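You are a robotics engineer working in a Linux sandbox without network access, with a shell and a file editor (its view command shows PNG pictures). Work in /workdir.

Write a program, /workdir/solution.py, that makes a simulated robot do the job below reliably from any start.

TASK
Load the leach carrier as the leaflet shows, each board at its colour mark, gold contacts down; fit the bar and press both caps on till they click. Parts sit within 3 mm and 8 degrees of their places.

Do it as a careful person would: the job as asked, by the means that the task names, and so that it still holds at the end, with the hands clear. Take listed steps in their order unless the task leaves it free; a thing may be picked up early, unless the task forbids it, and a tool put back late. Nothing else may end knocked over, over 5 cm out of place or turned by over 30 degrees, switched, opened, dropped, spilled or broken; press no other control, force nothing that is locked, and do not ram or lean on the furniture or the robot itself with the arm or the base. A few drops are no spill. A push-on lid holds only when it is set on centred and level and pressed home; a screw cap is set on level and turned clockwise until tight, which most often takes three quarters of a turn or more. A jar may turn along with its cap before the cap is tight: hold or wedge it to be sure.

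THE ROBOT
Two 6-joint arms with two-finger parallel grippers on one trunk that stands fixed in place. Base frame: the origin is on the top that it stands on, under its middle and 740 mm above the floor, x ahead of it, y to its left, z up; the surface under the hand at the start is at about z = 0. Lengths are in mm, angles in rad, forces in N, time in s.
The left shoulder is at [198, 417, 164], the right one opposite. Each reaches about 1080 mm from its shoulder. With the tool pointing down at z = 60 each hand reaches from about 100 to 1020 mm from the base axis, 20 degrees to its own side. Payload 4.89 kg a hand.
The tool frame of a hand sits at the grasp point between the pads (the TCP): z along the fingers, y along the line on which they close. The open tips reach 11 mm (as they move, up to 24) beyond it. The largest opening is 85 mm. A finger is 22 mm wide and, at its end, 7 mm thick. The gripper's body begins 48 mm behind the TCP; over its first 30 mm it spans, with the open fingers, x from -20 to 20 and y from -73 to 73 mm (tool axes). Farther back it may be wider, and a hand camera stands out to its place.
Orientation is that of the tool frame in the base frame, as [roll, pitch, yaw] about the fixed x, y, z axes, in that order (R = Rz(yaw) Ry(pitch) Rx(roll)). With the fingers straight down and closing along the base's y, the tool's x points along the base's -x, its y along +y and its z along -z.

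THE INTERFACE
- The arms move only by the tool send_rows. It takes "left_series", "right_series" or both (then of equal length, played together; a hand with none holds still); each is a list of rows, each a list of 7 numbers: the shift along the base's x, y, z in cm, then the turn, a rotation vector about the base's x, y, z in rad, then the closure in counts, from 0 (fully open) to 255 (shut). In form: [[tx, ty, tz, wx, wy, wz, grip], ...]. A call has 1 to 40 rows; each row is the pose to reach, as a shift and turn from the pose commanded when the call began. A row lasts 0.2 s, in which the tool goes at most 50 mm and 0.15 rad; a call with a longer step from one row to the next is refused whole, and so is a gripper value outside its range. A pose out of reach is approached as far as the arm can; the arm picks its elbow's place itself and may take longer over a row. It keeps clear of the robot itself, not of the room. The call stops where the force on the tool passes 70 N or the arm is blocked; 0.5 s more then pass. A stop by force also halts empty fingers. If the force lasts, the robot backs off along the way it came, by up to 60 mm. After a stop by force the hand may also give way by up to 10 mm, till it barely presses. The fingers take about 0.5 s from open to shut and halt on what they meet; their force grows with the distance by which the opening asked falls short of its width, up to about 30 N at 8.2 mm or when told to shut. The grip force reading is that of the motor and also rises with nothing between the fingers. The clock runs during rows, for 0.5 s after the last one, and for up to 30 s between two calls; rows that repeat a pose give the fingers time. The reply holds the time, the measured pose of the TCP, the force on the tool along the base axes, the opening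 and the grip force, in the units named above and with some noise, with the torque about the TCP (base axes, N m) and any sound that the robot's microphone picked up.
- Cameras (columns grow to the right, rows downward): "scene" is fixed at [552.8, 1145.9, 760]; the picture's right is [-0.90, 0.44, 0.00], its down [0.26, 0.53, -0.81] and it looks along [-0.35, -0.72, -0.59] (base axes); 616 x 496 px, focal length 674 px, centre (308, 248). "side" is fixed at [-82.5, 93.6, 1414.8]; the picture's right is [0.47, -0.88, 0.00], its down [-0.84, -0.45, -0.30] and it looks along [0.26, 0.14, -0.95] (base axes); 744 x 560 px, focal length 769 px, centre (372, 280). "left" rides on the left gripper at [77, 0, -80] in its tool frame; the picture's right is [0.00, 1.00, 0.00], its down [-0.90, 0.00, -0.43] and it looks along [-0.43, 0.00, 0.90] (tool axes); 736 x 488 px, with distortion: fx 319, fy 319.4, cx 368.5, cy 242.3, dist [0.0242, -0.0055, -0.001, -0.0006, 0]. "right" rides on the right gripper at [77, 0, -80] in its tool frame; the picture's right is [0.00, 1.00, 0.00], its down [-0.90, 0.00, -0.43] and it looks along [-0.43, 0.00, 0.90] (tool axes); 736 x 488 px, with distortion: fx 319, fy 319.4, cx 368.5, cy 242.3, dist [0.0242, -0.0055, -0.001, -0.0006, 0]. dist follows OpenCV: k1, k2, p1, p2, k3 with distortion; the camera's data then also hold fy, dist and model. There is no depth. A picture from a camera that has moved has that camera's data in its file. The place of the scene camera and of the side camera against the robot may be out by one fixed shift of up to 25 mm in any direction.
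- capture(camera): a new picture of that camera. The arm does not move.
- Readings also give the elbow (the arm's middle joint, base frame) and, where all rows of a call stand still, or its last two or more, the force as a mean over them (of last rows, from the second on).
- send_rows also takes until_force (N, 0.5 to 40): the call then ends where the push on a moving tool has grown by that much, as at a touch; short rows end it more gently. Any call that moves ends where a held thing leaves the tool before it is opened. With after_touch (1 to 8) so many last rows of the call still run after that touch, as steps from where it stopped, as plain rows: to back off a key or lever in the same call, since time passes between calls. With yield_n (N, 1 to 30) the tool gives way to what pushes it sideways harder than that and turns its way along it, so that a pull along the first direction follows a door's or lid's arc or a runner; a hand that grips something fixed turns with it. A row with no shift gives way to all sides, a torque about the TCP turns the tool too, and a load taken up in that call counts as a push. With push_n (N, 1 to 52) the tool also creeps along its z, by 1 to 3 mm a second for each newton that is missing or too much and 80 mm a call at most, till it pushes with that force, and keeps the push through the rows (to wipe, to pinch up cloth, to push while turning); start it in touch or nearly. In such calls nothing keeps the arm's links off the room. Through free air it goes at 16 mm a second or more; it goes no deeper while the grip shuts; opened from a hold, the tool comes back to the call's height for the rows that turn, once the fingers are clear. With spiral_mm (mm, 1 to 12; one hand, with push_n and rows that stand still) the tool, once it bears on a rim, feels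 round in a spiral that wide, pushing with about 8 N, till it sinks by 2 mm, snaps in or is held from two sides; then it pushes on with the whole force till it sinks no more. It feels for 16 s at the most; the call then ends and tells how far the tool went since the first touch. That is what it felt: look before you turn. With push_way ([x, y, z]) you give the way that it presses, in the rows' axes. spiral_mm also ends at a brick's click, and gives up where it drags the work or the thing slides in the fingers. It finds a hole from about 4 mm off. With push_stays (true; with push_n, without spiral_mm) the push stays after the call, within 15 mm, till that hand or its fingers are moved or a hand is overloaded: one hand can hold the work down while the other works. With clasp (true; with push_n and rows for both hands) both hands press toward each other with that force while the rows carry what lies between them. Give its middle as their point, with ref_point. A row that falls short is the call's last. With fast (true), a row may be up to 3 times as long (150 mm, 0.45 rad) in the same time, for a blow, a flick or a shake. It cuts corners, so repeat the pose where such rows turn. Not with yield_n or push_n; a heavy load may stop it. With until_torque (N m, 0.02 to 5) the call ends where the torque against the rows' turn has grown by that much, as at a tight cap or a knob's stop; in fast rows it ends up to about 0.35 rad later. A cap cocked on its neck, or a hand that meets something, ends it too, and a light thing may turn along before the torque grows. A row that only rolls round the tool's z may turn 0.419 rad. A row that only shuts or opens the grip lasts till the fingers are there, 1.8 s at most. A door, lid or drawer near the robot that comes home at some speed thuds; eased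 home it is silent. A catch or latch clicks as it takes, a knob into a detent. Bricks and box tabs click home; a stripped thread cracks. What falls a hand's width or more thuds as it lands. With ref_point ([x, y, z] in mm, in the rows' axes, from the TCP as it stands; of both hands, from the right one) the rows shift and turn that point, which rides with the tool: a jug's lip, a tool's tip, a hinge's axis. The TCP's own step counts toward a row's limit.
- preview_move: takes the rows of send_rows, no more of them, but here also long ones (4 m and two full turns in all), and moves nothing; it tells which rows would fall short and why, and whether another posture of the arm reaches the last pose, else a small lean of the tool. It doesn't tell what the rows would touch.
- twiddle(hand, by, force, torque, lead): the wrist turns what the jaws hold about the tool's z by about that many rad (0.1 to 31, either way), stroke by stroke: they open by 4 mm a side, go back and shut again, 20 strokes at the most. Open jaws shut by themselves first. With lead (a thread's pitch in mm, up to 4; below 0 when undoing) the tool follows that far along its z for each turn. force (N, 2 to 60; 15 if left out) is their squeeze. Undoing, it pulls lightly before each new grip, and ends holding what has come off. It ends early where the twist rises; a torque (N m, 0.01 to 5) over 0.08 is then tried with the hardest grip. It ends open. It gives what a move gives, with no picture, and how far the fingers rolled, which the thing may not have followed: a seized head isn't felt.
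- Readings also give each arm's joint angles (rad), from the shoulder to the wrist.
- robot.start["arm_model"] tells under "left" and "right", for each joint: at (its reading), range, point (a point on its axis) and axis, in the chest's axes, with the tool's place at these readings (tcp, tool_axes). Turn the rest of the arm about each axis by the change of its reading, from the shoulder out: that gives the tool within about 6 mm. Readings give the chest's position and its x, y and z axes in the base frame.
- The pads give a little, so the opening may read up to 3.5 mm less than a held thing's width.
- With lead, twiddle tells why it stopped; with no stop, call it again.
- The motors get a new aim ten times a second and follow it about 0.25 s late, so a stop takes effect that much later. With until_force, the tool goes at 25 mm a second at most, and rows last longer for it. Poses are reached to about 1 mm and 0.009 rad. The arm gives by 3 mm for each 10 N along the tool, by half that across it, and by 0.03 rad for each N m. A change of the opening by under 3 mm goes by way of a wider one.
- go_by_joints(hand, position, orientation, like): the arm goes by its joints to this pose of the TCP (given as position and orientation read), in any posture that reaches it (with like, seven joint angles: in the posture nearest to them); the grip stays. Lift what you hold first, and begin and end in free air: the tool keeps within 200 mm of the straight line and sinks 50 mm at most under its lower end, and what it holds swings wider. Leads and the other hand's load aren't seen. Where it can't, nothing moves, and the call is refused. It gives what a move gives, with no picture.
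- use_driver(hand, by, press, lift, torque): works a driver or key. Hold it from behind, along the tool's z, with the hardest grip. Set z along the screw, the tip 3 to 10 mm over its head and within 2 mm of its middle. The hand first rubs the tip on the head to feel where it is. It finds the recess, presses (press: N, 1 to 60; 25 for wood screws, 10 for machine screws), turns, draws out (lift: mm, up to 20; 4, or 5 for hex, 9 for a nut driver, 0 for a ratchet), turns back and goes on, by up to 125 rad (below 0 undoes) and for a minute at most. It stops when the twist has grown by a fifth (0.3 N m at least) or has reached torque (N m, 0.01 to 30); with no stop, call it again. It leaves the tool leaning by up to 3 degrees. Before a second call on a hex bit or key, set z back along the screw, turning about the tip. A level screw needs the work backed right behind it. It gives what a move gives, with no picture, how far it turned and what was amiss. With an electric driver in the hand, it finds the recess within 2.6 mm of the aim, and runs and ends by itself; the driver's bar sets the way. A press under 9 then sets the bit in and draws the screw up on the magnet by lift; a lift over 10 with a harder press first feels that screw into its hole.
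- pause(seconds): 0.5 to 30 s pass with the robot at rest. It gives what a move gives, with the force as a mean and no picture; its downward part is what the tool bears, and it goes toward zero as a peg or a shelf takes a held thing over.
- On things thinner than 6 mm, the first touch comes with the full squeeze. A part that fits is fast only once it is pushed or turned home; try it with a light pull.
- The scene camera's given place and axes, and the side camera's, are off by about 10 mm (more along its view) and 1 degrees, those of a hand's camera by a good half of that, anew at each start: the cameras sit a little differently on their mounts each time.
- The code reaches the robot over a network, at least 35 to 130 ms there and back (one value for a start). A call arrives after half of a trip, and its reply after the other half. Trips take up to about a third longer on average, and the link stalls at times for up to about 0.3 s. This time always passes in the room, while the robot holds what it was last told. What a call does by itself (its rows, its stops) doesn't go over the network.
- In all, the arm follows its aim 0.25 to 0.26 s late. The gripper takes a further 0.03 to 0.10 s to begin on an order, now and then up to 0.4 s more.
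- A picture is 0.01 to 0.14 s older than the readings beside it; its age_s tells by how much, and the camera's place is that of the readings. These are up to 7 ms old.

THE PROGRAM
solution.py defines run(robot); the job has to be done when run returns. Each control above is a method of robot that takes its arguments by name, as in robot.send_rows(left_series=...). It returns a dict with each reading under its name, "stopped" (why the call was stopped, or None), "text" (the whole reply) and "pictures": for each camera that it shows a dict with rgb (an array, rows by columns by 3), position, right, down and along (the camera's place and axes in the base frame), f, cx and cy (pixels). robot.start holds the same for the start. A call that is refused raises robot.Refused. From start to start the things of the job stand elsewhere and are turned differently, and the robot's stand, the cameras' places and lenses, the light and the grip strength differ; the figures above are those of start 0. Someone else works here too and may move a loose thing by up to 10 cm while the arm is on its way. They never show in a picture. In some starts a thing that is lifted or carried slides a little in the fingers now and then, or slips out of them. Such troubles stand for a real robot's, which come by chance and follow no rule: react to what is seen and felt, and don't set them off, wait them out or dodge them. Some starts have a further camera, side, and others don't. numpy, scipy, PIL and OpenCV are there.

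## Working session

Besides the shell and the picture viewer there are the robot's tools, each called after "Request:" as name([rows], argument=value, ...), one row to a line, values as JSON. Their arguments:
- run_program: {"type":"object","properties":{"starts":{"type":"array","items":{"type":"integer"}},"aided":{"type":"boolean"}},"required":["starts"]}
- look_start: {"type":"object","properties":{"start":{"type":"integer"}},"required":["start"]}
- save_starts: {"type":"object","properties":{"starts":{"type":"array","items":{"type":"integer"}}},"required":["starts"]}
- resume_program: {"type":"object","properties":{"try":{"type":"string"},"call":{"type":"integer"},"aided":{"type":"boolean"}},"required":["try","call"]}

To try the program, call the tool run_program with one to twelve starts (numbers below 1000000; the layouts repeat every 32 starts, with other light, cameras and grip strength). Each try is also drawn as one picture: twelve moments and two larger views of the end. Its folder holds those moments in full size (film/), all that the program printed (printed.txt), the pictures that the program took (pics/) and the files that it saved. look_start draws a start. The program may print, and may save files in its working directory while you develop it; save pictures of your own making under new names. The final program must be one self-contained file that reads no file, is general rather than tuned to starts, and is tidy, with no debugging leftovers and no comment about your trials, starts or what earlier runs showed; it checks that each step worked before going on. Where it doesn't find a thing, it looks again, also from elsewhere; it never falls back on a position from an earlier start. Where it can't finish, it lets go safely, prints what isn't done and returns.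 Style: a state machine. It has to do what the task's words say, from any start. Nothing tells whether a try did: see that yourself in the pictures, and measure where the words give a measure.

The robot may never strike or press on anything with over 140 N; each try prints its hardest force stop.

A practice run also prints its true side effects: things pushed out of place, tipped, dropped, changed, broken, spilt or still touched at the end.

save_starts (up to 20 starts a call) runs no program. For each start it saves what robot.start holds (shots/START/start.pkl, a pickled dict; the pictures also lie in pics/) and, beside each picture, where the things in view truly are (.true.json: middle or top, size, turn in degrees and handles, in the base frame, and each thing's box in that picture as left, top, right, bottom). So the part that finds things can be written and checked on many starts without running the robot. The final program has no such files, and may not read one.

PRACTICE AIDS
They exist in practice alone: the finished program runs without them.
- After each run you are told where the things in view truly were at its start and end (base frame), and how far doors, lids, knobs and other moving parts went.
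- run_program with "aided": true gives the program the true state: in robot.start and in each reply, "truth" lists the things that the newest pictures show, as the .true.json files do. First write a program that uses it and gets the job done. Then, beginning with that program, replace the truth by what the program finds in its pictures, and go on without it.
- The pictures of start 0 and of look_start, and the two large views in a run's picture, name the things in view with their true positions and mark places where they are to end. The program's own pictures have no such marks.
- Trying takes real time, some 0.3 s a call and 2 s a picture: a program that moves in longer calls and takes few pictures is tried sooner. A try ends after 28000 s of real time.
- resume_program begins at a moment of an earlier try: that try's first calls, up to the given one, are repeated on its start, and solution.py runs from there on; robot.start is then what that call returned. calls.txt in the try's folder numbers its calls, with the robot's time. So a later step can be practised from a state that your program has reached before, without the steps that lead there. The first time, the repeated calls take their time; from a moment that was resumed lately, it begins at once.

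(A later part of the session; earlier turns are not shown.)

```bash
cd /workdir && cat src/p3_parts.py; cat dev_tail.py e3.py build.py off.py summ.py show.py
```

```text
# ---------------------------------------------------------------------------------------------
# Boards and racks

def chroma(rgb):
    return np.ptp(rgb, axis=-1)


def tints(rgb):
    """How strongly each value has each board colour; zero on the carrier, the racks and the bench."""
    red, green, blue = np.moveaxis(rgb, -1, 0)
    excess = {"yellow": np.minimum(red, 1.6 * green - 0.3 * red) - 2 * blue, "green": green - 1.2 * np.maximum(red, blue),
              "blue": blue - 1.25 * np.maximum(red, green), "red": red - 1.9 * np.maximum(green, blue)}
    return {colour: np.maximum(value, 0.0) for colour, value in excess.items()}


def trace_top_edge(view, frame, length, reach, in_rack=True):
    """Finds a board's top edge near the frame: a tinted line, lighter than the face below it and,
    in a rack, lighter or more tinted than what lies behind it.

    Gives the share of the line that is plain to see (None if it is hidden) and the y at which it seems
    to pass either end.
    """
    places, ys = np.linspace(-0.9, 0.9, 24), np.arange(-reach - 5, reach + 5, 0.2)
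    points = apply(frame, lattice(places * length / 2, ys, [0.0])).reshape(len(places), len(ys), 3)
    rgb, seen = view.sample(points), view.shows(points)
    level = np.where(seen, rgb.max(2), np.nan)
    side = 1 if apply(inverse(frame), view.eye)[1] < 0 else -1
    rise, fall = (np.nan_to_num(level - np.roll(level, s * 7, 1)) for s in (side, -side))
    plain = (rise > 6 + 0.12 * level) & (chroma(rgb) > 3 + 0.1 * level)
    if in_rack:
        plain &= (fall > 0.25 * level) | (chroma(rgb) - np.roll(chroma(rgb), -side * 8, 1) > 9)
    merit = np.where(plain, np.sqrt(np.maximum(rise + 0.5 * np.maximum(fall, 0), 0)), 0)
    middles, slopes = np.meshgrid(np.arange(-reach, reach + 0.1, 0.2), np.arange(-0.6 * reach, 0.6 * reach + 0.1, 0.2))
    lines = middles.reshape(-1, 1) + slopes.reshape(-1, 1) * places
    rows, columns = np.arange(len(places)), np.clip(np.round((lines - ys[0]) / 0.2).astype(int), 0, len(ys) - 1)
    best = np.argmax(merit[rows, columns].sum(1) - 0.5 * np.abs(slopes.ravel()))
    visible = seen[rows, columns[best]]
    share = plain[rows, columns[best]][visible].mean() if visible.sum() >= 6 else None
    return share, middles.flat[best] + slopes.flat[best] * np.array([-1.0, 1.0])


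def shows_board(view, berth, reach=3.0):
    """Whether a board's top edge runs along the berth; None if the view can't tell."""
    share, _ = trace_top_edge(view, berth.frame, berth.length, reach)
    return None if share is None else share > 0.6


def standing_board(view, berth):
    """The frame of the board in a rack's berth, from its top edge and the end under the camera; or None."""
    share, ends = trace_top_edge(view, berth.frame, berth.length, 5.0)
    trace_log("top edge", share, np.round(ends, 1))  #DBG
    if share is None or share < 0.45:
        return None
    frame = berth.frame @ pose(y=ends.mean(), yaw=(ends[1] - ends[0]) / berth.length)
    side = np.sign(apply(inverse(frame), view.eye)[0])
    xs = np.arange(-16.0, 12.0, 0.25)
    points = apply(frame, lattice(side * (berth.length / 2 + xs), [-0.4, 0.0, 0.4], [0.0])).reshape(len(xs), 3, 3)
    if not view.shows(points, 2.0).all():
        return frame
    rgb = view.sample(points)
    level = np.convolve((chroma(rgb) * rgb.max(2)).max(1), np.ones(5) / 5, "same")
    gone = (level < 0.3 * np.median(level[:20])) & (np.arange(len(xs)) > 20)
    trace_log("top end", xs[np.argmax(gone)], gone.any())  #DBG
    return frame @ pose(x=side * xs[np.argmax(gone)]) if gone.any() and abs(xs[np.argmax(gone)]) < 8 else None


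def rack_matches(view, rack):
    """Whether boards stand in the slots where they should, and in none beside them."""
    for x in Tray(rack.frame, rack.slots + 2).slot_xs:
        expected = [berth for berth in rack.berths if berth.filled and berth.x == x]
        shares = [trace_top_edge(view, b.frame, b.length, 3.0)[0] for b in expected or [Berth(rack, x, 0.0, "green")]]
        shares = [share for share in shares if share is not None]
        if shares and (max(shares) < 0.25 if expected else max(shares) > 0.8):
            trace_log("mismatch", x, shares)  #DBG
            return False
    return True


def spot_racks(view, carrier):
    """Rough middles of the dark, colourful boxes on the bench."""
    top = TopView(view, TRAY_TOP + 8, step=3.0)
    top.valid &= ~carrier.covers(top.points, 5.0)
    colourful = (sum(tints(top.rgb).values()) > 4) & top.valid
    allowed = cv2.blur(colourful.astype(np.float32), (30, 30)) > 0.03
    middles = []
    for _ in range(3):
        score, frame = top.best_box(top.darkness(), (2.7 * RACK_PITCH, TRAY_HALF_WIDTH), allowed)
        trace_log("rack?", round(score, 2), np.round(frame[:2, 3]))  #DBG
        if score > 0.6:
            middles.append(frame[:3, 3])
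        allowed &= ~Tray(frame, 6).covers(top.points, 45.0)
    return middles


def spot_boards(view, rack, point, radius):
    """The frame within radius of the point at which the rack's boards match the light lines best."""
    half = 105
    top = TopView(view, BOARD_TOP, around(point, radius + half), 1.0)
    level = top.rgb.max(2)
    thin = cv2.morphologyEx(level, cv2.MORPH_TOPHAT, np.ones((4, 4), np.uint8))
    lines = (np.clip((thin - 6) / 25, 0, 1) * (chroma(top.rgb) > 3 + 0.08 * level) * top.valid).astype(np.float32)

    def attempt(yaw):
        pattern = np.zeros((2 * half, 2 * half), np.uint8)
        for berth in (b for b in rack.berths if b.filled):
            ends = apply(pose(half, half, 0, yaw), [(berth.x, berth.y + s * berth.length / 2, 0) for s in (-1, 1)])
            cv2.line(pattern, *(tuple(int(round(16 * v)) for v in end[1::-1]) for end in ends), 255, 1, cv2.LINE_AA, 4)
        pattern = (pattern / max(pattern.sum(), 1)).astype(np.float32)
        pattern = 4 * cv2.GaussianBlur(pattern, (0, 0), 1.0) - 4 * cv2.GaussianBlur(pattern, (0, 0), 6.0)
        _, score, _, (column, row) = cv2.minMaxLoc(cv2.matchTemplate(lines, pattern, cv2.TM_CCORR))
        return score, yaw, pose(*top.points[row + half, column + half, :2], 0.0, yaw)

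    rough = max((attempt(heading(rack.frame) + turn) for turn in np.radians(np.arange(-90, 90, 2.0))), key=lambda r: r[0])
    score, _, frame = max((attempt(rough[1] + turn) for turn in np.radians([-1, -0.5, 0, 0.5, 1])), key=lambda r: r[0])
    trace_log("lines", round(score, 2), np.round(frame[:2, 3], 1), round(np.degrees(heading(frame)), 1))  #DBG
    return frame if score > 0.25 else None


def full_rack(frame, slots):
    rack = Tray(frame, slots)
    rack.berths = [Berth(rack, x, 0.0, "green", filled=True) for x in rack.slot_xs]
    return rack


def identify_rack(view, middle):
    """The rack near this point, seen from above, with as many slots as it shows boards; or None."""
    frame = spot_boards(view, full_rack(np.eye(4), 5), middle, 40)
    if frame is None:
        return None
    longer = full_rack(frame, 9)
    xs = [berth.x for berth in longer.berths if shows_board(view, berth)]
    trace_log("rack slots", xs, [round(trace_top_edge(view, b.frame, 133, 3)[0] or -1, 2) for b in longer.berths])  #DBG
    if len(xs) < 3:
        return None
    return full_rack(frame @ pose(x=(xs[0] + xs[-1]) / 2), round((xs[-1] - xs[0]) / RACK_PITCH) + 1)


def read_face(view, frame, length):
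    """A standing board's colour and whether black chips break it up on the side in view; or None."""
    xs, zs = np.arange(-length / 2 + 3, length / 2 - 3), np.arange(-16.0, -4.0)
    points = apply(frame, lattice(xs, [0.0], zs)).reshape(len(xs), len(zs), 3)
    points = points[view.shows(points).all(1)]
    if len(points) < 0.4 * len(xs):
        return None
    values = tints(view.sample(points))
    colour = max(values, key=lambda c: values[c].mean())
    along = values[colour][:, 2:9].mean(1)
    evenness = np.percentile(along, 25) / max(np.percentile(along, 90), 1e-3)
    trace_log("face", {c[0]: round(float(v.mean()), 1) for c, v in values.items()}, round(evenness, 2))  #DBG
    if values[colour].mean() < 0.6 * sum(v.mean() for v in values.values()) + 0.3:
        return None
    return colour, evenness < 0.45


def read_rack(view, rack):
    """The berths of a full rack that is seen from one end, or None if some board is not plain to see."""
    eye = apply(inverse(rack.frame), view.eye)
    berths = []
    for slot in rack.berths:
        face = read_face(view, slot.frame, slot.length)
        if face is None:
            return None
        colour, chips_in_view = face
        for berth in berths_of(rack, slot.x, colour):
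            berth.chips, berth.filled = (1 if (eye[0] > slot.x) == chips_in_view else -1), True
            berths.append(berth)
    return berths


def held_board_shift(view, frame, length):
    """How far a held board is from the frame along its length, read at the end under the camera
    against a plain ground; or None."""
    eye = apply(inverse(frame), view.eye)
    side = np.sign(eye[0])
    z = -BOARD_HEIGHT if abs(eye[0]) > length / 2 else 0.0
    xs, ys = length / 2 + np.arange(-24.0, 24.0, 0.1), np.arange(-5.0, 5.1, 0.2)
    points = apply(frame, lattice(side * xs, ys, [z])).reshape(len(xs), len(ys), 3)
    seen = view.shows(points, 3.0).all(1)
    if seen.sum() < 100:
        return None
    xs, rgb = xs[seen], view.sample(points[seen]) + 12
    changes = [rgb[:, 18:-18] / flank - 1 for flank in (rgb[:, :-36], rgb[:, 36:])]
    left, right = (np.dstack([2 * np.diff(change, axis=2), change[..., 2]]) for change in changes)
    ridge = np.linalg.norm(np.where(left * right > 0, np.minimum(np.abs(left), np.abs(right)), 0), axis=2)
    profile = np.convolve(ridge.max(1), np.ones(5) / 5, "same")
    ends = [k for k in range(25, len(xs) - 40) if profile[k] > 0.16 and profile[k + 1:k + 40].max() <= 0.16
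            and np.median(profile[k - 25:k]) > 0.2]
    if not ends:
        return None
    half = 0.5 * np.median(profile[ends[0] - 20:ends[0] - 5])
    last = ends[0] - 20 + np.flatnonzero(profile[ends[0] - 20:ends[0] + 8] > half)[-1]
    trace_log("profile", " ".join("%2d" % (100 * p) for p in profile[max(last - 48, 0):last + 40:4]))  #DBG
    return side * (xs[last] - length / 2)


# ---------------------------------------------------------------------------------------------
# The bar and the caps

def spot_bar(view, trays):
    """A rough frame for the bar on the bench, from its two dark holes in even grey; or None."""
    top = TopView(view, BAR_THICKNESS, step=1.5)
    for tray in trays:
        top.valid &= ~tray.covers(top.points)
    level = cv2.GaussianBlur(np.log(top.rgb.max(2) + 10), (0, 0), 1.0)
    offsets = np.round(circle(12)[:, :2] * 10.5 / top.step).astype(int)
    depth = np.min([np.roll(level, offset, (0, 1)) for offset in offsets], 0) - level
    holes = np.argwhere(top.valid & (depth > 0.12) & (depth == cv2.dilate(depth, np.ones((7, 7)))))
    holes = sorted(map(tuple, holes), key=lambda hole: -depth[hole])[:60]
    best, frame = 0.1, None
    for a, b in itertools.combinations(holes, 2):
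        span = top.points[a] - top.points[b]
        if abs(np.linalg.norm(span) - 2 * POST_X) < 7:
            guess = pose(*(top.points[a] + top.points[b])[:2] / 2, 0.0, np.arctan2(span[1], span[0]))
            plate = apply(guess, lattice(np.r_[-116:-84:4, 88:117:4], [-9.0, 0.0, 9.0], [BAR_THICKNESS]))
            rgb = view.sample(plate[view.shows(plate)]) + 10 if view.shows(plate).any() else np.eye(3) + 1
            score = min(depth[a], depth[b]) - np.log(rgb.max(1)).std() - 2 * max(np.mean(chroma(rgb) / rgb.max(1)) - 0.15, 0)
            if score > best:
                trace_log("holes", np.round(guess[:2, 3]), round(np.degrees(heading(guess))), round(depth[a], 2), round(depth[b], 2), round(score, 2))  #DBG
                best, frame = score, guess
    return frame


def fit_bar(view, guess):
    """The bar's exact frame near the guess, from the rims of its holes; or None."""
    centres = []
    for x in (-POST_X, POST_X):
        points = apply(guess, lattice(x + np.arange(-16.0, 16.1, 0.5), np.arange(-16.0, 16.1, 0.5), [BAR_THICKNESS]))
        level = np.log(view.sample(points, view.grey).clip(0) + 10).reshape(65, 65)
        disc = cv2.circle(np.ones((29, 29), np.float32), (14, 14), round(2 * BAR_HOLE_RADIUS), 0.0, -1)
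        _, match, _, (column, row) = cv2.minMaxLoc(cv2.matchTemplate(level, disc, cv2.TM_CCOEFF_NORMED))
        centres.append(points[(row + 14) * 65 + column + 14])
        trace_log("hole match", round(match, 2), np.round(centres[-1], 1))  #DBG
        if match < 0.6 or not view.shows(centres[-1]):
            return None
    span = centres[1] - centres[0]
    frame = pose(*np.mean(centres, 0)[:2], guess[2, 3], np.arctan2(span[1], span[0]))
    rims = Edges.join([(BAR_HOLE_RADIUS * circle(32) + (x, 0, BAR_THICKNESS), circle(32), "slot") for x in (-POST_X, POST_X)])
    for reach in (2.0, 1.2):
        trace = Trace(view, frame, rims, reach)
        frame = fit_flat(trace, frame, 0.4)
    trace_log("bar", np.round(frame[:2, 3], 2), round(np.degrees(heading(frame)), 2), round(np.linalg.norm(span), 1), trace.support(frame, "slot"), round(np.median(trace.errors(frame)), 2))  #DBG
    return frame if abs(np.linalg.norm(span) - 2 * POST_X) < 4 and trace.support(frame, "slot")[1] > 0.5 else None


def spot_caps(view, trays):
    """Rough places of the round orange things of a cap's size that stand on the bare bench."""
    top = TopView(view, 0.7 * CAP_HEIGHT, CAP_AREA, 1.5)
    orange = colour_masks(top.rgb)["orange"] & top.valid
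    _, _, stats, middles = cv2.connectedComponentsWithStats(orange.astype(np.uint8))
    bare, bright, places = top.bareness(), orange & (top.against_bench(top.rgb[..., 0]) > 0.15), []
    for (_, _, width, height, area), (column, row) in zip(stats[1:], middles[1:]):
        place = top.points[0, 0] * (1, 1, 0) + (top.step * row, top.step * column, 0.0)
        size = area * top.step ** 2 / (np.pi * CAP_RADIUS ** 2)
        if 0.45 < size < 2.2 and max(width, height) * top.step < 45 and not any(tray.covers(place) for tray in trays):
            ring = top.near(place, 34) & ~top.near(place, 22) & top.valid
            trace_log("cap?", np.round(place), round(size, 2), round(bare[ring].mean(), 2), round(bright[top.near(place, 10)].mean(), 2))  #DBG
            if bare[ring].mean() > 0.4 and bright[top.near(place, 10)].mean() > 0.3:
                places.append((abs(size - 1.2) - 2 * bare[ring].mean(), place))
    return [place for _, place in sorted(places, key=lambda entry: entry[0])]


def fit_cap(view, guess):
    """The middle of the foot of an upright cap near the guess, from its outline; or None."""
    def outline(place):
        rims = np.concatenate([place + CAP_RADIUS * circle(48) + (0, 0, z) for z in (0.0, CAP_HEIGHT)])
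        moments = cv2.moments(cv2.convexHull(view.project(rims).astype(np.float32)))
        return np.array([moments["m10"], moments["m01"]]) / moments["m00"], moments["m00"]

    orange = cv2.morphologyEx(colour_masks(view.rgb)["orange"].astype(np.uint8), cv2.MORPH_CLOSE, np.ones((3, 3)))
    _, _, stats, middles = cv2.connectedComponentsWithStats(orange)
    middle, area = outline(guess)
    blobs = [k for k in range(1, len(stats)) if stats[k, cv2.CC_STAT_AREA] > 0.5 * area]
    if not blobs:
        return None
    blob = min(blobs, key=lambda k: np.linalg.norm(middles[k] - middle))
    shift = least_squares(lambda s: outline(guess + (*s, 0.0))[0] - middles[blob], np.ones(2), diff_step=0.2).x
    place = guess + (*shift, 0.0)
    size = stats[blob, cv2.CC_STAT_AREA] / outline(place)[1]
    trace_log("cap", np.round(place, 2), round(size, 2))  #DBG
    return place if np.linalg.norm(shift) < 15 and 0.8 < size < 1.2 else None


# ---- dev only ----
import time as _time, pickle as _pickle, traceback as _tb, sys as _sys
np.set_printoptions(precision=3, suppress=True, linewidth=200, legacy='1.25')
_log = open('log.txt', 'w')
_D = dict(clock=0.0, truth={}, n=0, meta=[], t0=_time.time())
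def trace_log(*a): print('%7.1f' % _D['clock'], *a, file=_log, flush=True)
class _Proxy:
    def __init__(s, r):
        s._r = r; s.start = r.start; s.Refused = r.Refused
    def __getattr__(s, name):
        f = getattr(s._r, name)
        def call(**kw):
            _D['n'] += 1
            if _D['n'] > _D.get('cap', 1000): raise SystemError('call cap')
            try: r = f(**kw)
            except s.Refused as e:
                trace_log('#%d' % _D['n'], name, 'REFUSED', str(e)[:200]); raise
            _D['clock'] = r.get('clock', _D['clock'])
            if name == 'capture':
                pic = r['pictures'][kw['camera']]
                fr = _sys._getframe(1); names = []; hand = fr.f_locals.get('self')
                while fr and len(names) < 4: names.append(fr.f_code.co_name); fr = fr.f_back
                k = len(_D['meta'])
                _D['meta'].append(dict(k=k, call=_D['n'], by=names, hand=kw['camera'], gap=getattr(hand, 'gap', 85), mount=getattr(hand, 'mount', None), gains=getattr(hand, 'gains', 1.0), truth=r.get('truth'), pic={a: b for a, b in pic.items() if a != 'rgb'}))
                _pickle.dump(_D['meta'], open('meta.pkl', 'wb'))
                _D['truth'] = r.get('truth')
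                trace_log('#%d' % _D['n'], 'PIC', k, kw['camera'], names[1:3])
            elif name == 'preview_move':
                if 'fall short' in r['text']: trace_log('#%d' % _D['n'], 'preview', r['text'][:170])
            else:
                h = 'left' if 'left_series' in kw else 'right'
                extra = [l for l in r['text'].split('\n') if not l.startswith(('left', 'right', 'chest', 'clock', 'stopped in'))]
                trace_log('#%d' % _D['n'], ' mv', h[0], len(kw.get(h + '_series', [])), r[h + '_position'], 'F', r[h + '_force'], r[h + '_ft_torque'], 'gap', r[h + '_finger_gap'], {k: v for k, v in kw.items() if 'series' not in k} or '', (r['stopped'] or '')[:110], extra or '')
                hd = _sys._getframe(1).f_locals.get('self')
                if r.get('truth') and getattr(hd, 'holding', False):
                    ro, pi_, ya = r[h + '_orientation']; T = inverse(pose(*r[h + '_position'], ya, pi_, ro))
                    q = min(r['truth'], key=lambda q: np.linalg.norm(apply(T, q['centre']) * (0.3, 2, 1) - (0, 0, 25)))
                    trace_log('INHAND', q['name'][:5], apply(T, q['centre']).round().astype(int), q['tilt'], 'z', q['foot_top_z'][0])
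            return r
        return call
def _mk(name): return globals()[name].__new__(globals()[name])
class _P(_pickle.Pickler):
    def persistent_id(s, o):
        if isinstance(o, _Proxy): return ('robot',)
        if isinstance(o, type) and globals().get(o.__name__) is o and o.__module__ == __name__: return ('cls', o.__name__)
        if isinstance(o, State): return ('state', o.name)
        if isinstance(o, dict) and 'rgb' in o: return ('pic',)
        return None
class _U(_pickle.Unpickler):
    def persistent_load(s, k):
        return {'robot': lambda: _D['robot'], 'cls': lambda: globals()[k[1]], 'state': lambda: State[k[1]], 'pic': lambda: None}[k[0]]()
def checkpoint(job, state):
    trace_log('==', state.name, 'after call', _D['n'])
    _D.setdefault('ck', {})
    import io
    f = io.BytesIO(); _P(f).dump((job, state)); _D['ck'][_D['n']] = f.getvalue()
    _pickle.dump(_D['ck'], open('ck.pkl', 'wb'))
def restore(robot, path, call):
    import io
    _D['robot'] = robot; _D['n'] = call
    job, state = _U(io.BytesIO(_pickle.load(open(path, 'rb'))[call])).load()
    for h in job.hands:
        h.lens = dict(f=319.0, fy=319.4, cx=368.5, cy=242.3, dist=[0.0242, -0.0055, -0.001, -0.0006, 0], rgb=np.zeros((488, 736, 3)))
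        h._note(robot.start)
    return job, state
_run = run
def run(robot):
    try: _run(_Proxy(robot))
    except Exception:
        print(_tb.format_exc()[-900:]); trace_log(_tb.format_exc())
    print('calls', _D['n'], 'pics', len(_D['meta']), 'real %.0f' % (_time.time() - _D['t0']))
def _run(robot):
    job, state = Job(robot), State.SURVEY; n=0
    while state is not State.END:
        checkpoint(job, state)
        try: state = getattr(job, state.name.lower())()
        except Trouble as e:
            trace_log('TROUBLE', state.name, repr(e), job.hand.tool[:3,3].round()); n+=1
            if n>6 or state in (State.SURVEY,State.CALIBRATE,State.READ_RACKS): raise
            job.hand.set_gap(max(job.hand.gap,8)); job.hand.rise(160); job.hand.set_gap(85); job.hand.look()
            trace_log('TROUBLE truth',[(q['name'][:5],q['centre'],q['yaw'],q['tilt']) for q in _D['truth'] or [] if q['tilt'] or q['centre'][2] not in (23,24,29)])
            if 'BOARD' in state.name: job.transfer.source.filled=False; job.transfer.target.filled=True; state=State.CHOOSE_BOARD
            elif 'BAR' in state.name: state=State.PICK_BAR
            else: state=State.PICK_CAP
import glob,sys,re
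s=''.join(open(f).read() for f in sorted(glob.glob('/workdir/src/p*.py')))
if 'final' in sys.argv:
    s=''.join(l for l in s.splitlines(True) if not l.rstrip().endswith('#DBG'))
    assert 'trace_log' not in s and 'checkpoint' not in s
else:
    s+=open('/workdir/dev_tail.py').read()
    for a in sys.argv[1:]: s+='\n'+open(a).read()
compile(s,'solution.py','exec')
open('/workdir/solution.py','w').write(s); print(len(s.splitlines()),'lines')
import glob,pickle,json,time,sys,os,re
from PIL import Image
def trace_log(*a): print('   ',*a)
for f in sorted(glob.glob('/workdir/src/p*.py')): exec(compile(open(f).read(),f,'exec'))
from vw import grid,crop
np.set_printoptions(precision=3,suppress=True,linewidth=170,legacy='1.25')
def rundir(run):
    run=str(run).split(":"); return glob.glob(f"/workdir/runs/{int(run[0]):03d}_start{run[1] if len(run)>1 else chr(42)}")[0]
def load(run):
    d=rundir(run); M=pickle.load(open(d+'/meta.pkl','rb'))
    fs=[f for f in sorted(glob.glob(d+'/pics/*.png'),key=lambda f:int(os.path.basename(f).split('_')[0])) if not os.path.basename(f).startswith('000')]
    for m,f in zip(M,fs): m['file']=f
    return M
def view_of(m,mount='own'):
    p=dict(m['pic']); p['rgb']=np.array(Image.open(m['file']).convert('RGB'))
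    return View(p,m['gap'],m['mount'] if isinstance(mount,str) else mount,m.get('gains',1.0))
import pickle,glob,sys,numpy as np
exec(open('off.py').read())
for r in sys.argv[1:]:
    d=rundir(r); M=load(r); print('==',d)
    log=open(d+'/log.txt').read().splitlines(); last={}
    for l in log:
        w=l.split()
        if len(w)>2 and w[2]=='PIC':
            m=M[int(w[3])]
            for q in m['truth'] or []:
                if 'carrier' in q['name'] or 'bar' in q['name']:
                    c=np.array(q['centre'])
                    if q['name'] in last and np.abs(c-last[q['name']]).max()>2: print('\n  MOVED',m['k'],q['name'],last[q['name']],q['centre'],q['yaw'])
                    last[q['name']]=c
            if m['by'][1]=='insert_board' and m['truth']:
                v=view_of(m)
                for q in m['truth']:
                    if q['centre'][2]>55: print('held',m['k'],apply(inverse(v.tool),q['centre']).round(),'t',q['tilt'],end=' ')
        elif len(w)>1 and w[1]=='PLAN': print('\n',w[0],w[2][0],w[3],l[l.index('->'):l.index('cost')],end='')
        elif len(w)>1 and w[1]=='end': print('sh',w[3][:5],end=' ')
        elif len(w)>1 and w[1]=='settled': st=l[l.index('settled')+8:l.index(']')+1].replace('  ',' ')
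        elif len(w)>1 and w[1]=='HEIGHT': print(st,'H',w[3],end=' '); st=''
        elif 'TROUBLE' in l or 'Error' in l: print('\n  !!',l[:300])
        elif len(w)>1 and w[1] in ('BAR','CAP','bar','cap'): print('\n',l[:120],end='')
    print()
exec(open('off.py').read())
M=load(sys.argv[1]); ks=[int(a) for a in sys.argv[2].split(',')]; sc=float(sys.argv[3]) if len(sys.argv)>3 else .55
ims=[cv2.putText(cv2.resize(cv2.imread(M[k]['file']),None,fx=sc,fy=sc,interpolation=cv2.INTER_AREA),str(k),(5,20),0,.7,(0,255,0),2) for k in ks]
cv2.imwrite('v/a.png',grid(ims,min(len(ks),int(1300/736/sc) or 1)))
```

```bash
cd /workdir && python3 summ.py 19:2 19:3 19:7 2>&1 | cut -c1-260
```

```text
== /workdir/runs/019_start2

 98.2 l yellow -> -40.0 0.0 held 15 [-1.  1. 24.] t 0 sh -1.89 6 [-0.27 -0.54 0.3 ] H -0.3 
 135.5 l yellow -> 40.0 0.0 held 17 [-1.  0. 24.] t 0 sh -1.49 1 [-0.22 -0.12 0.1 ] H -0.21 
 164.5 l green -> -80.0 0.0 held 19 [11.  1. 23.] t 0 sh -0.99 1 [ 0.06 0.08 -0.2 ] H -0.15 
 193.4 l green -> -60.0 0.0 held 21 [-3.  1. 23.] t 0 sh -1.99 2 [ 0.32 -0.64 -0.1 ] H -0.25 
 222.9 l green -> -100.0 0.0 held 23 [-35.   1.  24.] t 1 sh -4.49 2 [ 0.34 -0.66 0.28] H -0.12 
 255.2 l blue -> -20.0 35.9 held 25 [-1. -0. 24.] t 0 sh -1.09 5 [ 0.22 -0.31 -0.3 ] H -0.1 
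 294.8 r blue -> -20.0 -35.9 held 27 [-1.  1. 23.] t 0 sh 0.699 2 [ 0.13 -0.48 0.2 ] H -0.52 
 329.7 r blue -> 20.0 35.9 held 29 [-1. -0. 23.] t 0 sh -1.19 1 [-0.1 -0.65 0.2 ] H -0.32 
 362.6 r blue -> 0.0 -35.9 held 31 [-0.  0. 22.] t 0 sh 0.899 1 [-0.25 -0.64 0.2 ] H -0.13 
 395.6 r blue -> 0.0 35.9 held 33 [-4. -1. 22.] t 0 sh -3.79 1 [-0.13 0.16 0.11] H -0.12 
 428.1 r blue -> 20.0 -35.9 held 35 [-4.  1. 24.] t 0 sh 3.699 1 [0.09 0.31 0.09] H -0.34 
 461.8 r red -> 60.0 0.0 held 37 [ 1.  0. 22.] t 1 sh -0.20 1 [-0.21 -0.36 0.3 ] H -0.1 
 491.6 r red -> 80.0 0.0 held 39 [-1.  0. 23.] t 0 sh -0.49 1 [-0.  -0.51 0.2 ] H -0.1 
 526.9 r red -> 100.0 0.0 held 41 [-35.  -0.  24.] t 0 sh -4.19 1 [-0.31 -0.37 -0.17] H -0.22 
   570.0 bar [469.52 143.12] 102.71 256.0 (63, 0.984375) 0.12
  MOVED 44 grey clamp bar [469. 143.  24.] [318.0, 129.0, 117.0] -90.0

   597.6 BAR [ 0.08  0.19 -0.01]
  MOVED 45 grey clamp bar [318. 129. 117.] [317.0, 129.0, 63.0] -90.0

   616.7 cap [433.71 414.7    0.  ] 0.98
   637.0 CAP [-0.06  0.01  9.  ] False
   640.0 CAP [ 0.84 -0.09  1.7 ] False
   641.7 CAP [0.24 0.41 0.5 ] False
   643.4 CAP [0.34 0.41 0.4 ] False
   658.5 cap [111.27 -71.47   0.  ] 0.97
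   678.4 CAP [0.94 0.38 1.7 ] False
   680.2 CAP [1.23 0.43 1.6 ] False
   681.9 CAP [ 0.9  -0.28  0.5 ] False
   683.7 CAP [ 0.9  -0.28  0.5 ] False
== /workdir/runs/019_start3

 96.4 l yellow -> 40.0 0.0 held 15 [12. -1. 23.] t 0 sh 0.399 1 [0.17 0.08 0. ] H -0.2 
 131.0 l yellow -> -40.0 0.0 held 17 [-2.  1. 23.] t 0 sh -1.29 2 [ 0.16 -0.11 -0.01] H 4.95  H -0.25  H -0.3 
 183.6 l green -> -80.0 0.0 held 19 [11.  0. 24.] t 0 sh None held 20 [11.  0. 24.] t 0 sh 1.100 3 [-0.26 0.28 -0.33] H -0.13 
 217.9 l green -> -60.0 0.0 held 22 [-2.  0. 24.] t 0 sh -1.09 1 [ 0.05 -0.22 0.3 ] H -0.03 
 246.1 l green -> -100.0 0.0 held 24 [-36.   0.  23.] t 0 sh -4.29 3 [0.25 0.18 0.47] H -0.32 
 279.3 l blue -> -20.0 35.9 held 26 [-1.  1. 24.] t 0 sh -1.19 2 [-0.25 -0.49 -0.5 ] H 4.3  H 2.1  H -0.04 
 334.5 r blue -> -20.0 -35.9 held 28 [-0.  0. 24.] t 0 sh 1.699 1 [0.18 0.35 0.2 ] H -0.1 
 369.4 r blue -> 20.0 35.9 
 382.0 r blue -> 20.0 35.9 
 390.4 r blue -> 20.0 35.9 held 34 [-1. -1. 23.] t 0 sh -1.49 1 [-0.05 0.02 0.4 ] H -0.1 
 419.1 r blue -> 0.0 35.9 held 36 [-3.  0. 23.] t 0 sh -4.09 1 [-0.02 -0.12 0.39] H -0.32 
 448.8 r blue -> 0.0 -35.9 
 456.9 r blue -> 0.0 -35.9 held 40 [-1.  0. 24.] t 0 sh 1.799 3 [ 0.32 -0.11 0.21] H -0.23 
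 493.1 r blue -> 20.0 -35.9 held 42 [-4. -0. 24.] t 0 sh 4.499 3 [-0.32 -0.63 0.01] H -0.23 
 533.4 r red -> 60.0 0.0 held 44 [11.  0. 26.] t 0 sh 0.399 1 [-0.22 0.62 0.22] H -0.41 
 563.2 r red -> 80.0 0.0 held 46 [-0.  1. 22.] t 0 sh 0.799 2 [-0.02 0.24 0.3 ] H -0.4 
 594.5 r red -> 100.0 0.0 held 48 [-33.   0.  23.] t 0 sh -3.89 1 [0.2 0.21 0.06] H -0.22 
   643.0 bar [496.05  86.05] 88.03 255.5 (53, 0.828125) 0.08
  MOVED 51 grey clamp bar [496.  86.  24.] [321.0, 119.0, 118.0] -80.0

   665.0 BAR [-0.16  0.38  0.  ]
  MOVED 52 grey clamp bar [321. 119. 118.] [320.0, 119.0, 63.0] -80.0

   681.2 cap [487.44 377.42   0.  ] 0.98
   706.7 CAP [0.34 0.47 1.8 ] False
   708.4 CAP [-0.11  0.59  0.5 ] False
   710.0 CAP [-0.06  0.57  0.5 ] False
   711.5 CAP [-0.06  0.57  0.5 ] False
   725.6 cap [ 394.64 -221.43    0.  ] 0.99
   749.0 CAP [0.34 0.27 1.7 ] False
   750.8 CAP [0.28 0.03 0.5 ] False
   752.6 CAP [0.58 0.13 0.5 ] False
   754.4 CAP [0.58 0.23 0.5 ] False
== /workdir/runs/019_start7

 95.0 l yellow -> -40.0 0.0 held 15 [-0. -0. 23.] t 0 sh -1.09 1 [ 0.27 -0.22 0.4 ] H -0.23 
 128.2 l yellow -> 40.0 0.0 held 17 [-1. -1. 23.] t 0 sh -0.89 2 [-0.12 -0.53 -0.4 ] H -0.12 
 158.4 l green -> -80.0 0.0 held 19 [-1. -0. 23.] t 0 sh -2.19 1 [ 0.18 0.12 -0.2 ] H -0.2 
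 189.2 l green -> -60.0 0.0 held 21 [ 1. -0. 23.] t 0 sh -1.79 1 [ 0.18 0.15 -0.11] H -0.28 
 219.5 l green -> -100.0 0.0 held 23 [-36.  -0.  23.] t 0 sh -4.79 1 [0.13 0.5 0.72] H -0.4 
 250.2 l blue -> -20.0 35.9 held 25 [ 0. -1. 28.] t 0 sh 1.000 3 [-0.12 -0.53 0.3 ] H 5.82  H 8.58  H -0.02 
 301.4 l blue -> 0.0 35.9 held 27 [-5. -1. 22.] t 1 sh -4.89 2 [-0.11 -0.81 0.6 ] H -0.12 
 331.5 l blue -> 20.0 35.9 
 339.6 l blue -> 20.0 35.9 
 348.1 l blue -> 20.0 35.9 
 356.5 l blue -> 20.0 35.9 held 35 [-4. -1. 25.] t 0 sh -1.99 2 [-0.34 0.01 0.19] H -0.12 
 387.8 l blue -> 20.0 -35.9 held 37 [-2. -0. 24.] t 1 sh 0.899 2 [ 0.23 0.63 -0.6 ] H -0.44 
 423.3 l blue -> -20.0 -35.9 held 39 [-4. -1. 22.] t 0 sh -3.49 2 [ 0.26 -0.58 -0.2 ] H -0.4 
 457.4 l blue -> 0.0 -35.9 
  !!   476.6 TROUBLE PICK_BOARD Dropped('a part slipped out of the fingers') [ 347. -195.  115.]

  !!   481.4 TROUBLE truth [('green', [218.0, 187.0, 23.0], 26.0, 6), ('yello', [234.0, 153.0, 23.0], 26.0, 6), ('blue ', [285.0, 134.0, 23.0], 26.0, 6), ('blue ', [336.0, -188.0, 26.0], 22.0, 53), ('red d', [370.0, -161.0, 23.0], 21.0, 6)]

 481.4 l red -> 60.0 0.0 held 43 [ 0. -0. 22.] t 0 sh -0.69 2 [-0.15 0.46 -1.01] H -0.12 
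 517.3 l red -> 80.0 0.0 held 45 [-2. -0. 23.] t 0 sh -1.59 1 [-0.02 -0.16 0.1 ] H -0.3 
 546.9 l red -> 100.0 0.0 
  !!   556.6 TROUBLE PICK_BOARD Trouble('the fingers missed a board') [ 342. -172.   56.]

  !!   561.3 TROUBLE truth [('green', [218.0, 187.0, 23.0], 26.0, 6), ('yello', [234.0, 153.0, 23.0], 26.0, 6), ('blue ', [285.0, 134.0, 23.0], 26.0, 6), ('blue ', [336.0, -188.0, 25.0], 21.0, 58), ('red d', [370.0, -161.0, 23.0], 21.0, 6)]

  MOVED 49 grey clamp bar [437. 166.  24.] [488.0, 155.0, 24.0] -81.0

  !!   572.3 TROUBLE PICK_BAR Trouble('the bar is not where it was') [441. 131. 124.]

  !!   576.1 TROUBLE truth [('green', [218.0, 187.0, 23.0], 26.0, 6), ('yello', [234.0, 153.0, 23.0], 26.0, 6), ('blue ', [285.0, 134.0, 23.0], 26.0, 6), ('blue ', [336.0, -188.0, 25.0], 21.0, 58), ('red d', [370.0, -161.0, 23.0], 21.0, 6)]

   588.6 bar [489.05 155.19] 98.67 255.5 (64, 1.0) 0.02
  MOVED 53 grey clamp bar [488. 155.  24.] [255.0, 116.0, 118.0] -63.0

   611.3 BAR [-0.19  0.18  0.1 ]
  MOVED 54 grey clamp bar [255. 116. 118.] [253.0, 116.0, 63.0] -64.0

   630.4 cap [253.29 379.32   0.  ] 0.98
   649.8 CAP [-0.68  0.22  7.89] False
   653.1 CAP [-0.68  0.33  0.59] False
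   654.9 CAP [-0.68  0.33  0.59] False
   656.5 CAP [-0.73  0.36  0.59] False
   672.8 cap [462.31 -20.44   0.  ] 1.0
   696.0 CAP [0.49 0.55 1.6 ] False
   697.6 CAP [0.14 0.52 0.3 ] False
   699.4 CAP [0.27 0.56 0.29] False
   701.0 CAP [0.31 0.53 0.29] False
```

```bash
cd /workdir && for s in 2 3 4 5 6 7; do echo "== $s"; grep -nE "TROUBLE|CAP |BAR |click|thud|left the" runs/019_start$s/log.txt | cut -c1-260 | head -30; done
```

```text
== 2
599:  555.2 == PICK_BAR after call 369
620:  582.0 == FIT_BAR after call 388
640:  597.6 BAR [ 0.08  0.19 -0.01]
643:  600.4 == PICK_CAP after call 401
663:  625.3 == FIT_CAP after call 418
675:  637.0 CAP [-0.06  0.01  9.  ] False
678:  640.0 CAP [ 0.84 -0.09  1.7 ] False
681:  641.7 CAP [0.24 0.41 0.5 ] False
684:  643.4 CAP [0.34 0.41 0.4 ] False
688:  646.3 == PICK_CAP after call 431
707:  668.6 == FIT_CAP after call 447
719:  678.4 CAP [0.94 0.38 1.7 ] False
722:  680.2 CAP [1.23 0.43 1.6 ] False
725:  681.9 CAP [ 0.9  -0.28  0.5 ] False
728:  683.7 CAP [ 0.9  -0.28  0.5 ] False
732:  686.7 == PICK_CAP after call 460
== 3
675:  628.5 == PICK_BAR after call 427
695:  653.7 == FIT_BAR after call 445
709:  665.0 BAR [-0.16  0.38  0.  ]
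712:  667.9 == PICK_CAP after call 455
732:  691.4 == FIT_CAP after call 472
752:  706.7 CAP [0.34 0.47 1.8 ] False
755:  708.4 CAP [-0.11  0.59  0.5 ] False
758:  710.0 CAP [-0.06  0.57  0.5 ] False
761:  711.5 CAP [-0.06  0.57  0.5 ] False
765:  714.4 == PICK_CAP after call 489
785:  736.9 == FIT_CAP after call 506
799:  749.0 CAP [0.34 0.27 1.7 ] False
802:  750.8 CAP [0.28 0.03 0.5 ] False
805:  752.6 CAP [0.58 0.13 0.5 ] False
808:  754.4 CAP [0.58 0.23 0.5 ] False
812:  757.3 == PICK_CAP after call 520
== 4
265:  282.9 #175  mv l 5 [377.3, -95.3, 115.2] F [-0.1, 0.2, -0.7] [0.01, -0.04, 0.01] gap 0.2  stopped in row 5 (left hand): the held thing left the tool; the commanded pose is now the measured one 
267:  282.9 TROUBLE PICK_BOARD Dropped('a part slipped out of the fingers') [377. -95. 115.]
272:  287.4 TROUBLE truth []
== 5
121:  150.2 #85  mv l 5 [353.3, -55.2, 115.3] F [0.4, 0.5, 0.4] [0.0, -0.02, 0.01] gap 0.0  stopped in row 5 (left hand): the held thing left the tool; the commanded pose is now the measured one 
123:  150.2 TROUBLE PICK_BOARD Dropped('a part slipped out of the fingers') [353. -55. 115.]
128:  154.9 TROUBLE truth []
143:  172.2 #101  mv l 5 [387.8, 360.6, 114.8] F [0.3, -0.7, 0.2] [-0.02, -0.02, 0.01] gap 0.0  stopped in row 5 (left hand): the held thing left the tool; the commanded pose is now the measured one 
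145:  172.2 TROUBLE PICK_BOARD Dropped('a part slipped out of the fingers') [388. 361. 115.]
150:  176.7 TROUBLE truth [('green', [385.0, 352.0, 24.0], -25.0, 54), ('blue ', [346.0, 356.0, 23.0], -25.0, 6), ('blue ', [411.0, 325.0, 23.0], -25.0, 6)]
== 6
719:  761.3 == PICK_BAR after call 472
739:  787.2 == FIT_BAR after call 489
775:  825.6 == FIT_BAR after call 515
785:  840.5 BAR [ 0.02 -0.02 -2.1 ]
788:  843.7 == PICK_CAP after call 526
801:  857.1 TROUBLE PICK_CAP Trouble('a cap is not where it was') [228. 235.  97.]
806:  861.4 TROUBLE truth [('grey ', [227.0, 234.0, 43.0], -150.0, 0)]
807:  861.4 == PICK_CAP after call 540
823:  883.5 == FIT_CAP after call 556
833:  890.0 == FIT_CAP after call 563
847:  903.0 CAP [ 0.33 -0.15  1.4 ] False
850:  905.1 CAP [0.22 0.12 0.2 ] False
853:  907.1 CAP [0.16 0.13 0.2 ] False
856:  909.1 CAP [0.23 0.15 0.2 ] False
860:  912.1 == PICK_CAP after call 577
879:  941.6 TROUBLE PICK_CAP Trouble('a cap is not where it was') [357. 266.  97.]
884:  946.0 TROUBLE truth [('grey ', [227.0, 234.0, 43.0], -150.0, 0)]
885:  946.0 == PICK_CAP after call 603
904:  975.6 TROUBLE PICK_CAP Trouble('a cap is not where it was') [361. 269.  98.]
909:  980.0 TROUBLE truth [('grey ', [227.0, 234.0, 43.0], -150.0, 0)]
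910:  980.0 == PICK_CAP after call 629
923:  999.3 TROUBLE PICK_CAP Trouble('no cap is to be seen') [250. 120. 423.]
927: 1002.1 TROUBLE truth [('grey ', [227.0, 234.0, 43.0], -150.0, 0)]
928: 1002.1 == PICK_CAP after call 646
946: 1028.3 TROUBLE PICK_CAP Trouble('a cap is not where it was') [357. 267.  96.]
951: 1032.6 TROUBLE truth [('grey ', [227.0, 234.0, 43.0], -150.0, 0)]
952: 1032.6 == PICK_CAP after call 670
966: 1052.9 TROUBLE PICK_CAP Trouble('no cap is to be seen') [250. 120. 423.]
970: 1055.6 TROUBLE truth [('grey ', [227.0, 234.0, 43.0], -150.0, 0)]
971: 1055.6 == PICK_CAP after call 687
== 7
514:  476.6 #333  mv l 5 [346.9, -194.9, 115.4] F [0.9, -0.1, -0.3] [0.01, -0.01, 0.02] gap 0.0  stopped in row 5 (left hand): the held thing left the tool; the commanded pose is now the measured one 
516:  476.6 TROUBLE PICK_BOARD Dropped('a part slipped out of the fingers') [ 347. -195.  115.]
521:  481.4 TROUBLE truth [('green', [218.0, 187.0, 23.0], 26.0, 6), ('yello', [234.0, 153.0, 23.0], 26.0, 6), ('blue ', [285.0, 134.0, 23.0], 26.0, 6), ('blue ', [336.0, -188.0, 26.0], 22.0, 53), ('red d', [370.0, -161.0, 23.0], 21.0, 6)]
608:  556.6 TROUBLE PICK_BOARD Trouble('the fingers missed a board') [ 342. -172.   56.]
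613:  561.3 TROUBLE truth [('green', [218.0, 187.0, 23.0], 26.0, 6), ('yello', [234.0, 153.0, 23.0], 26.0, 6), ('blue ', [285.0, 134.0, 23.0], 26.0, 6), ('blue ', [336.0, -188.0, 25.0], 21.0, 58), ('red d', [370.0, -161.0, 23.0], 21.0, 6)]
615:  561.3 == PICK_BAR after call 395
623:  572.3 TROUBLE PICK_BAR Trouble('the bar is not where it was') [441. 131. 124.]
628:  576.1 TROUBLE truth [('green', [218.0, 187.0, 23.0], 26.0, 6), ('yello', [234.0, 153.0, 23.0], 26.0, 6), ('blue ', [285.0, 134.0, 23.0], 26.0, 6), ('blue ', [336.0, -188.0, 25.0], 21.0, 58), ('red d', [370.0, -161.0, 23.0], 21.0, 6)]
629:  576.1 == PICK_BAR after call 408
648:  599.3 == FIT_BAR after call 425
662:  611.3 BAR [-0.19  0.18  0.1 ]
665:  614.0 == PICK_CAP after call 435
684:  640.2 == FIT_CAP after call 453
698:  649.8 CAP [-0.68  0.22  7.89] False
701:  653.1 CAP [-0.68  0.33  0.59] False
704:  654.9 CAP [-0.68  0.33  0.59] False
707:  656.5 CAP [-0.73  0.36  0.59] False
711:  659.4 == PICK_CAP after call 467
727:  681.5 == FIT_CAP after call 483
745:  696.0 CAP [0.49 0.55 1.6 ] False
748:  697.6 CAP [0.14 0.52 0.3 ] False
751:  699.4 CAP [0.27 0.56 0.29] False
754:  701.0 CAP [0.31 0.53 0.29] False
758:  704.0 == PICK_CAP after call 499
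```

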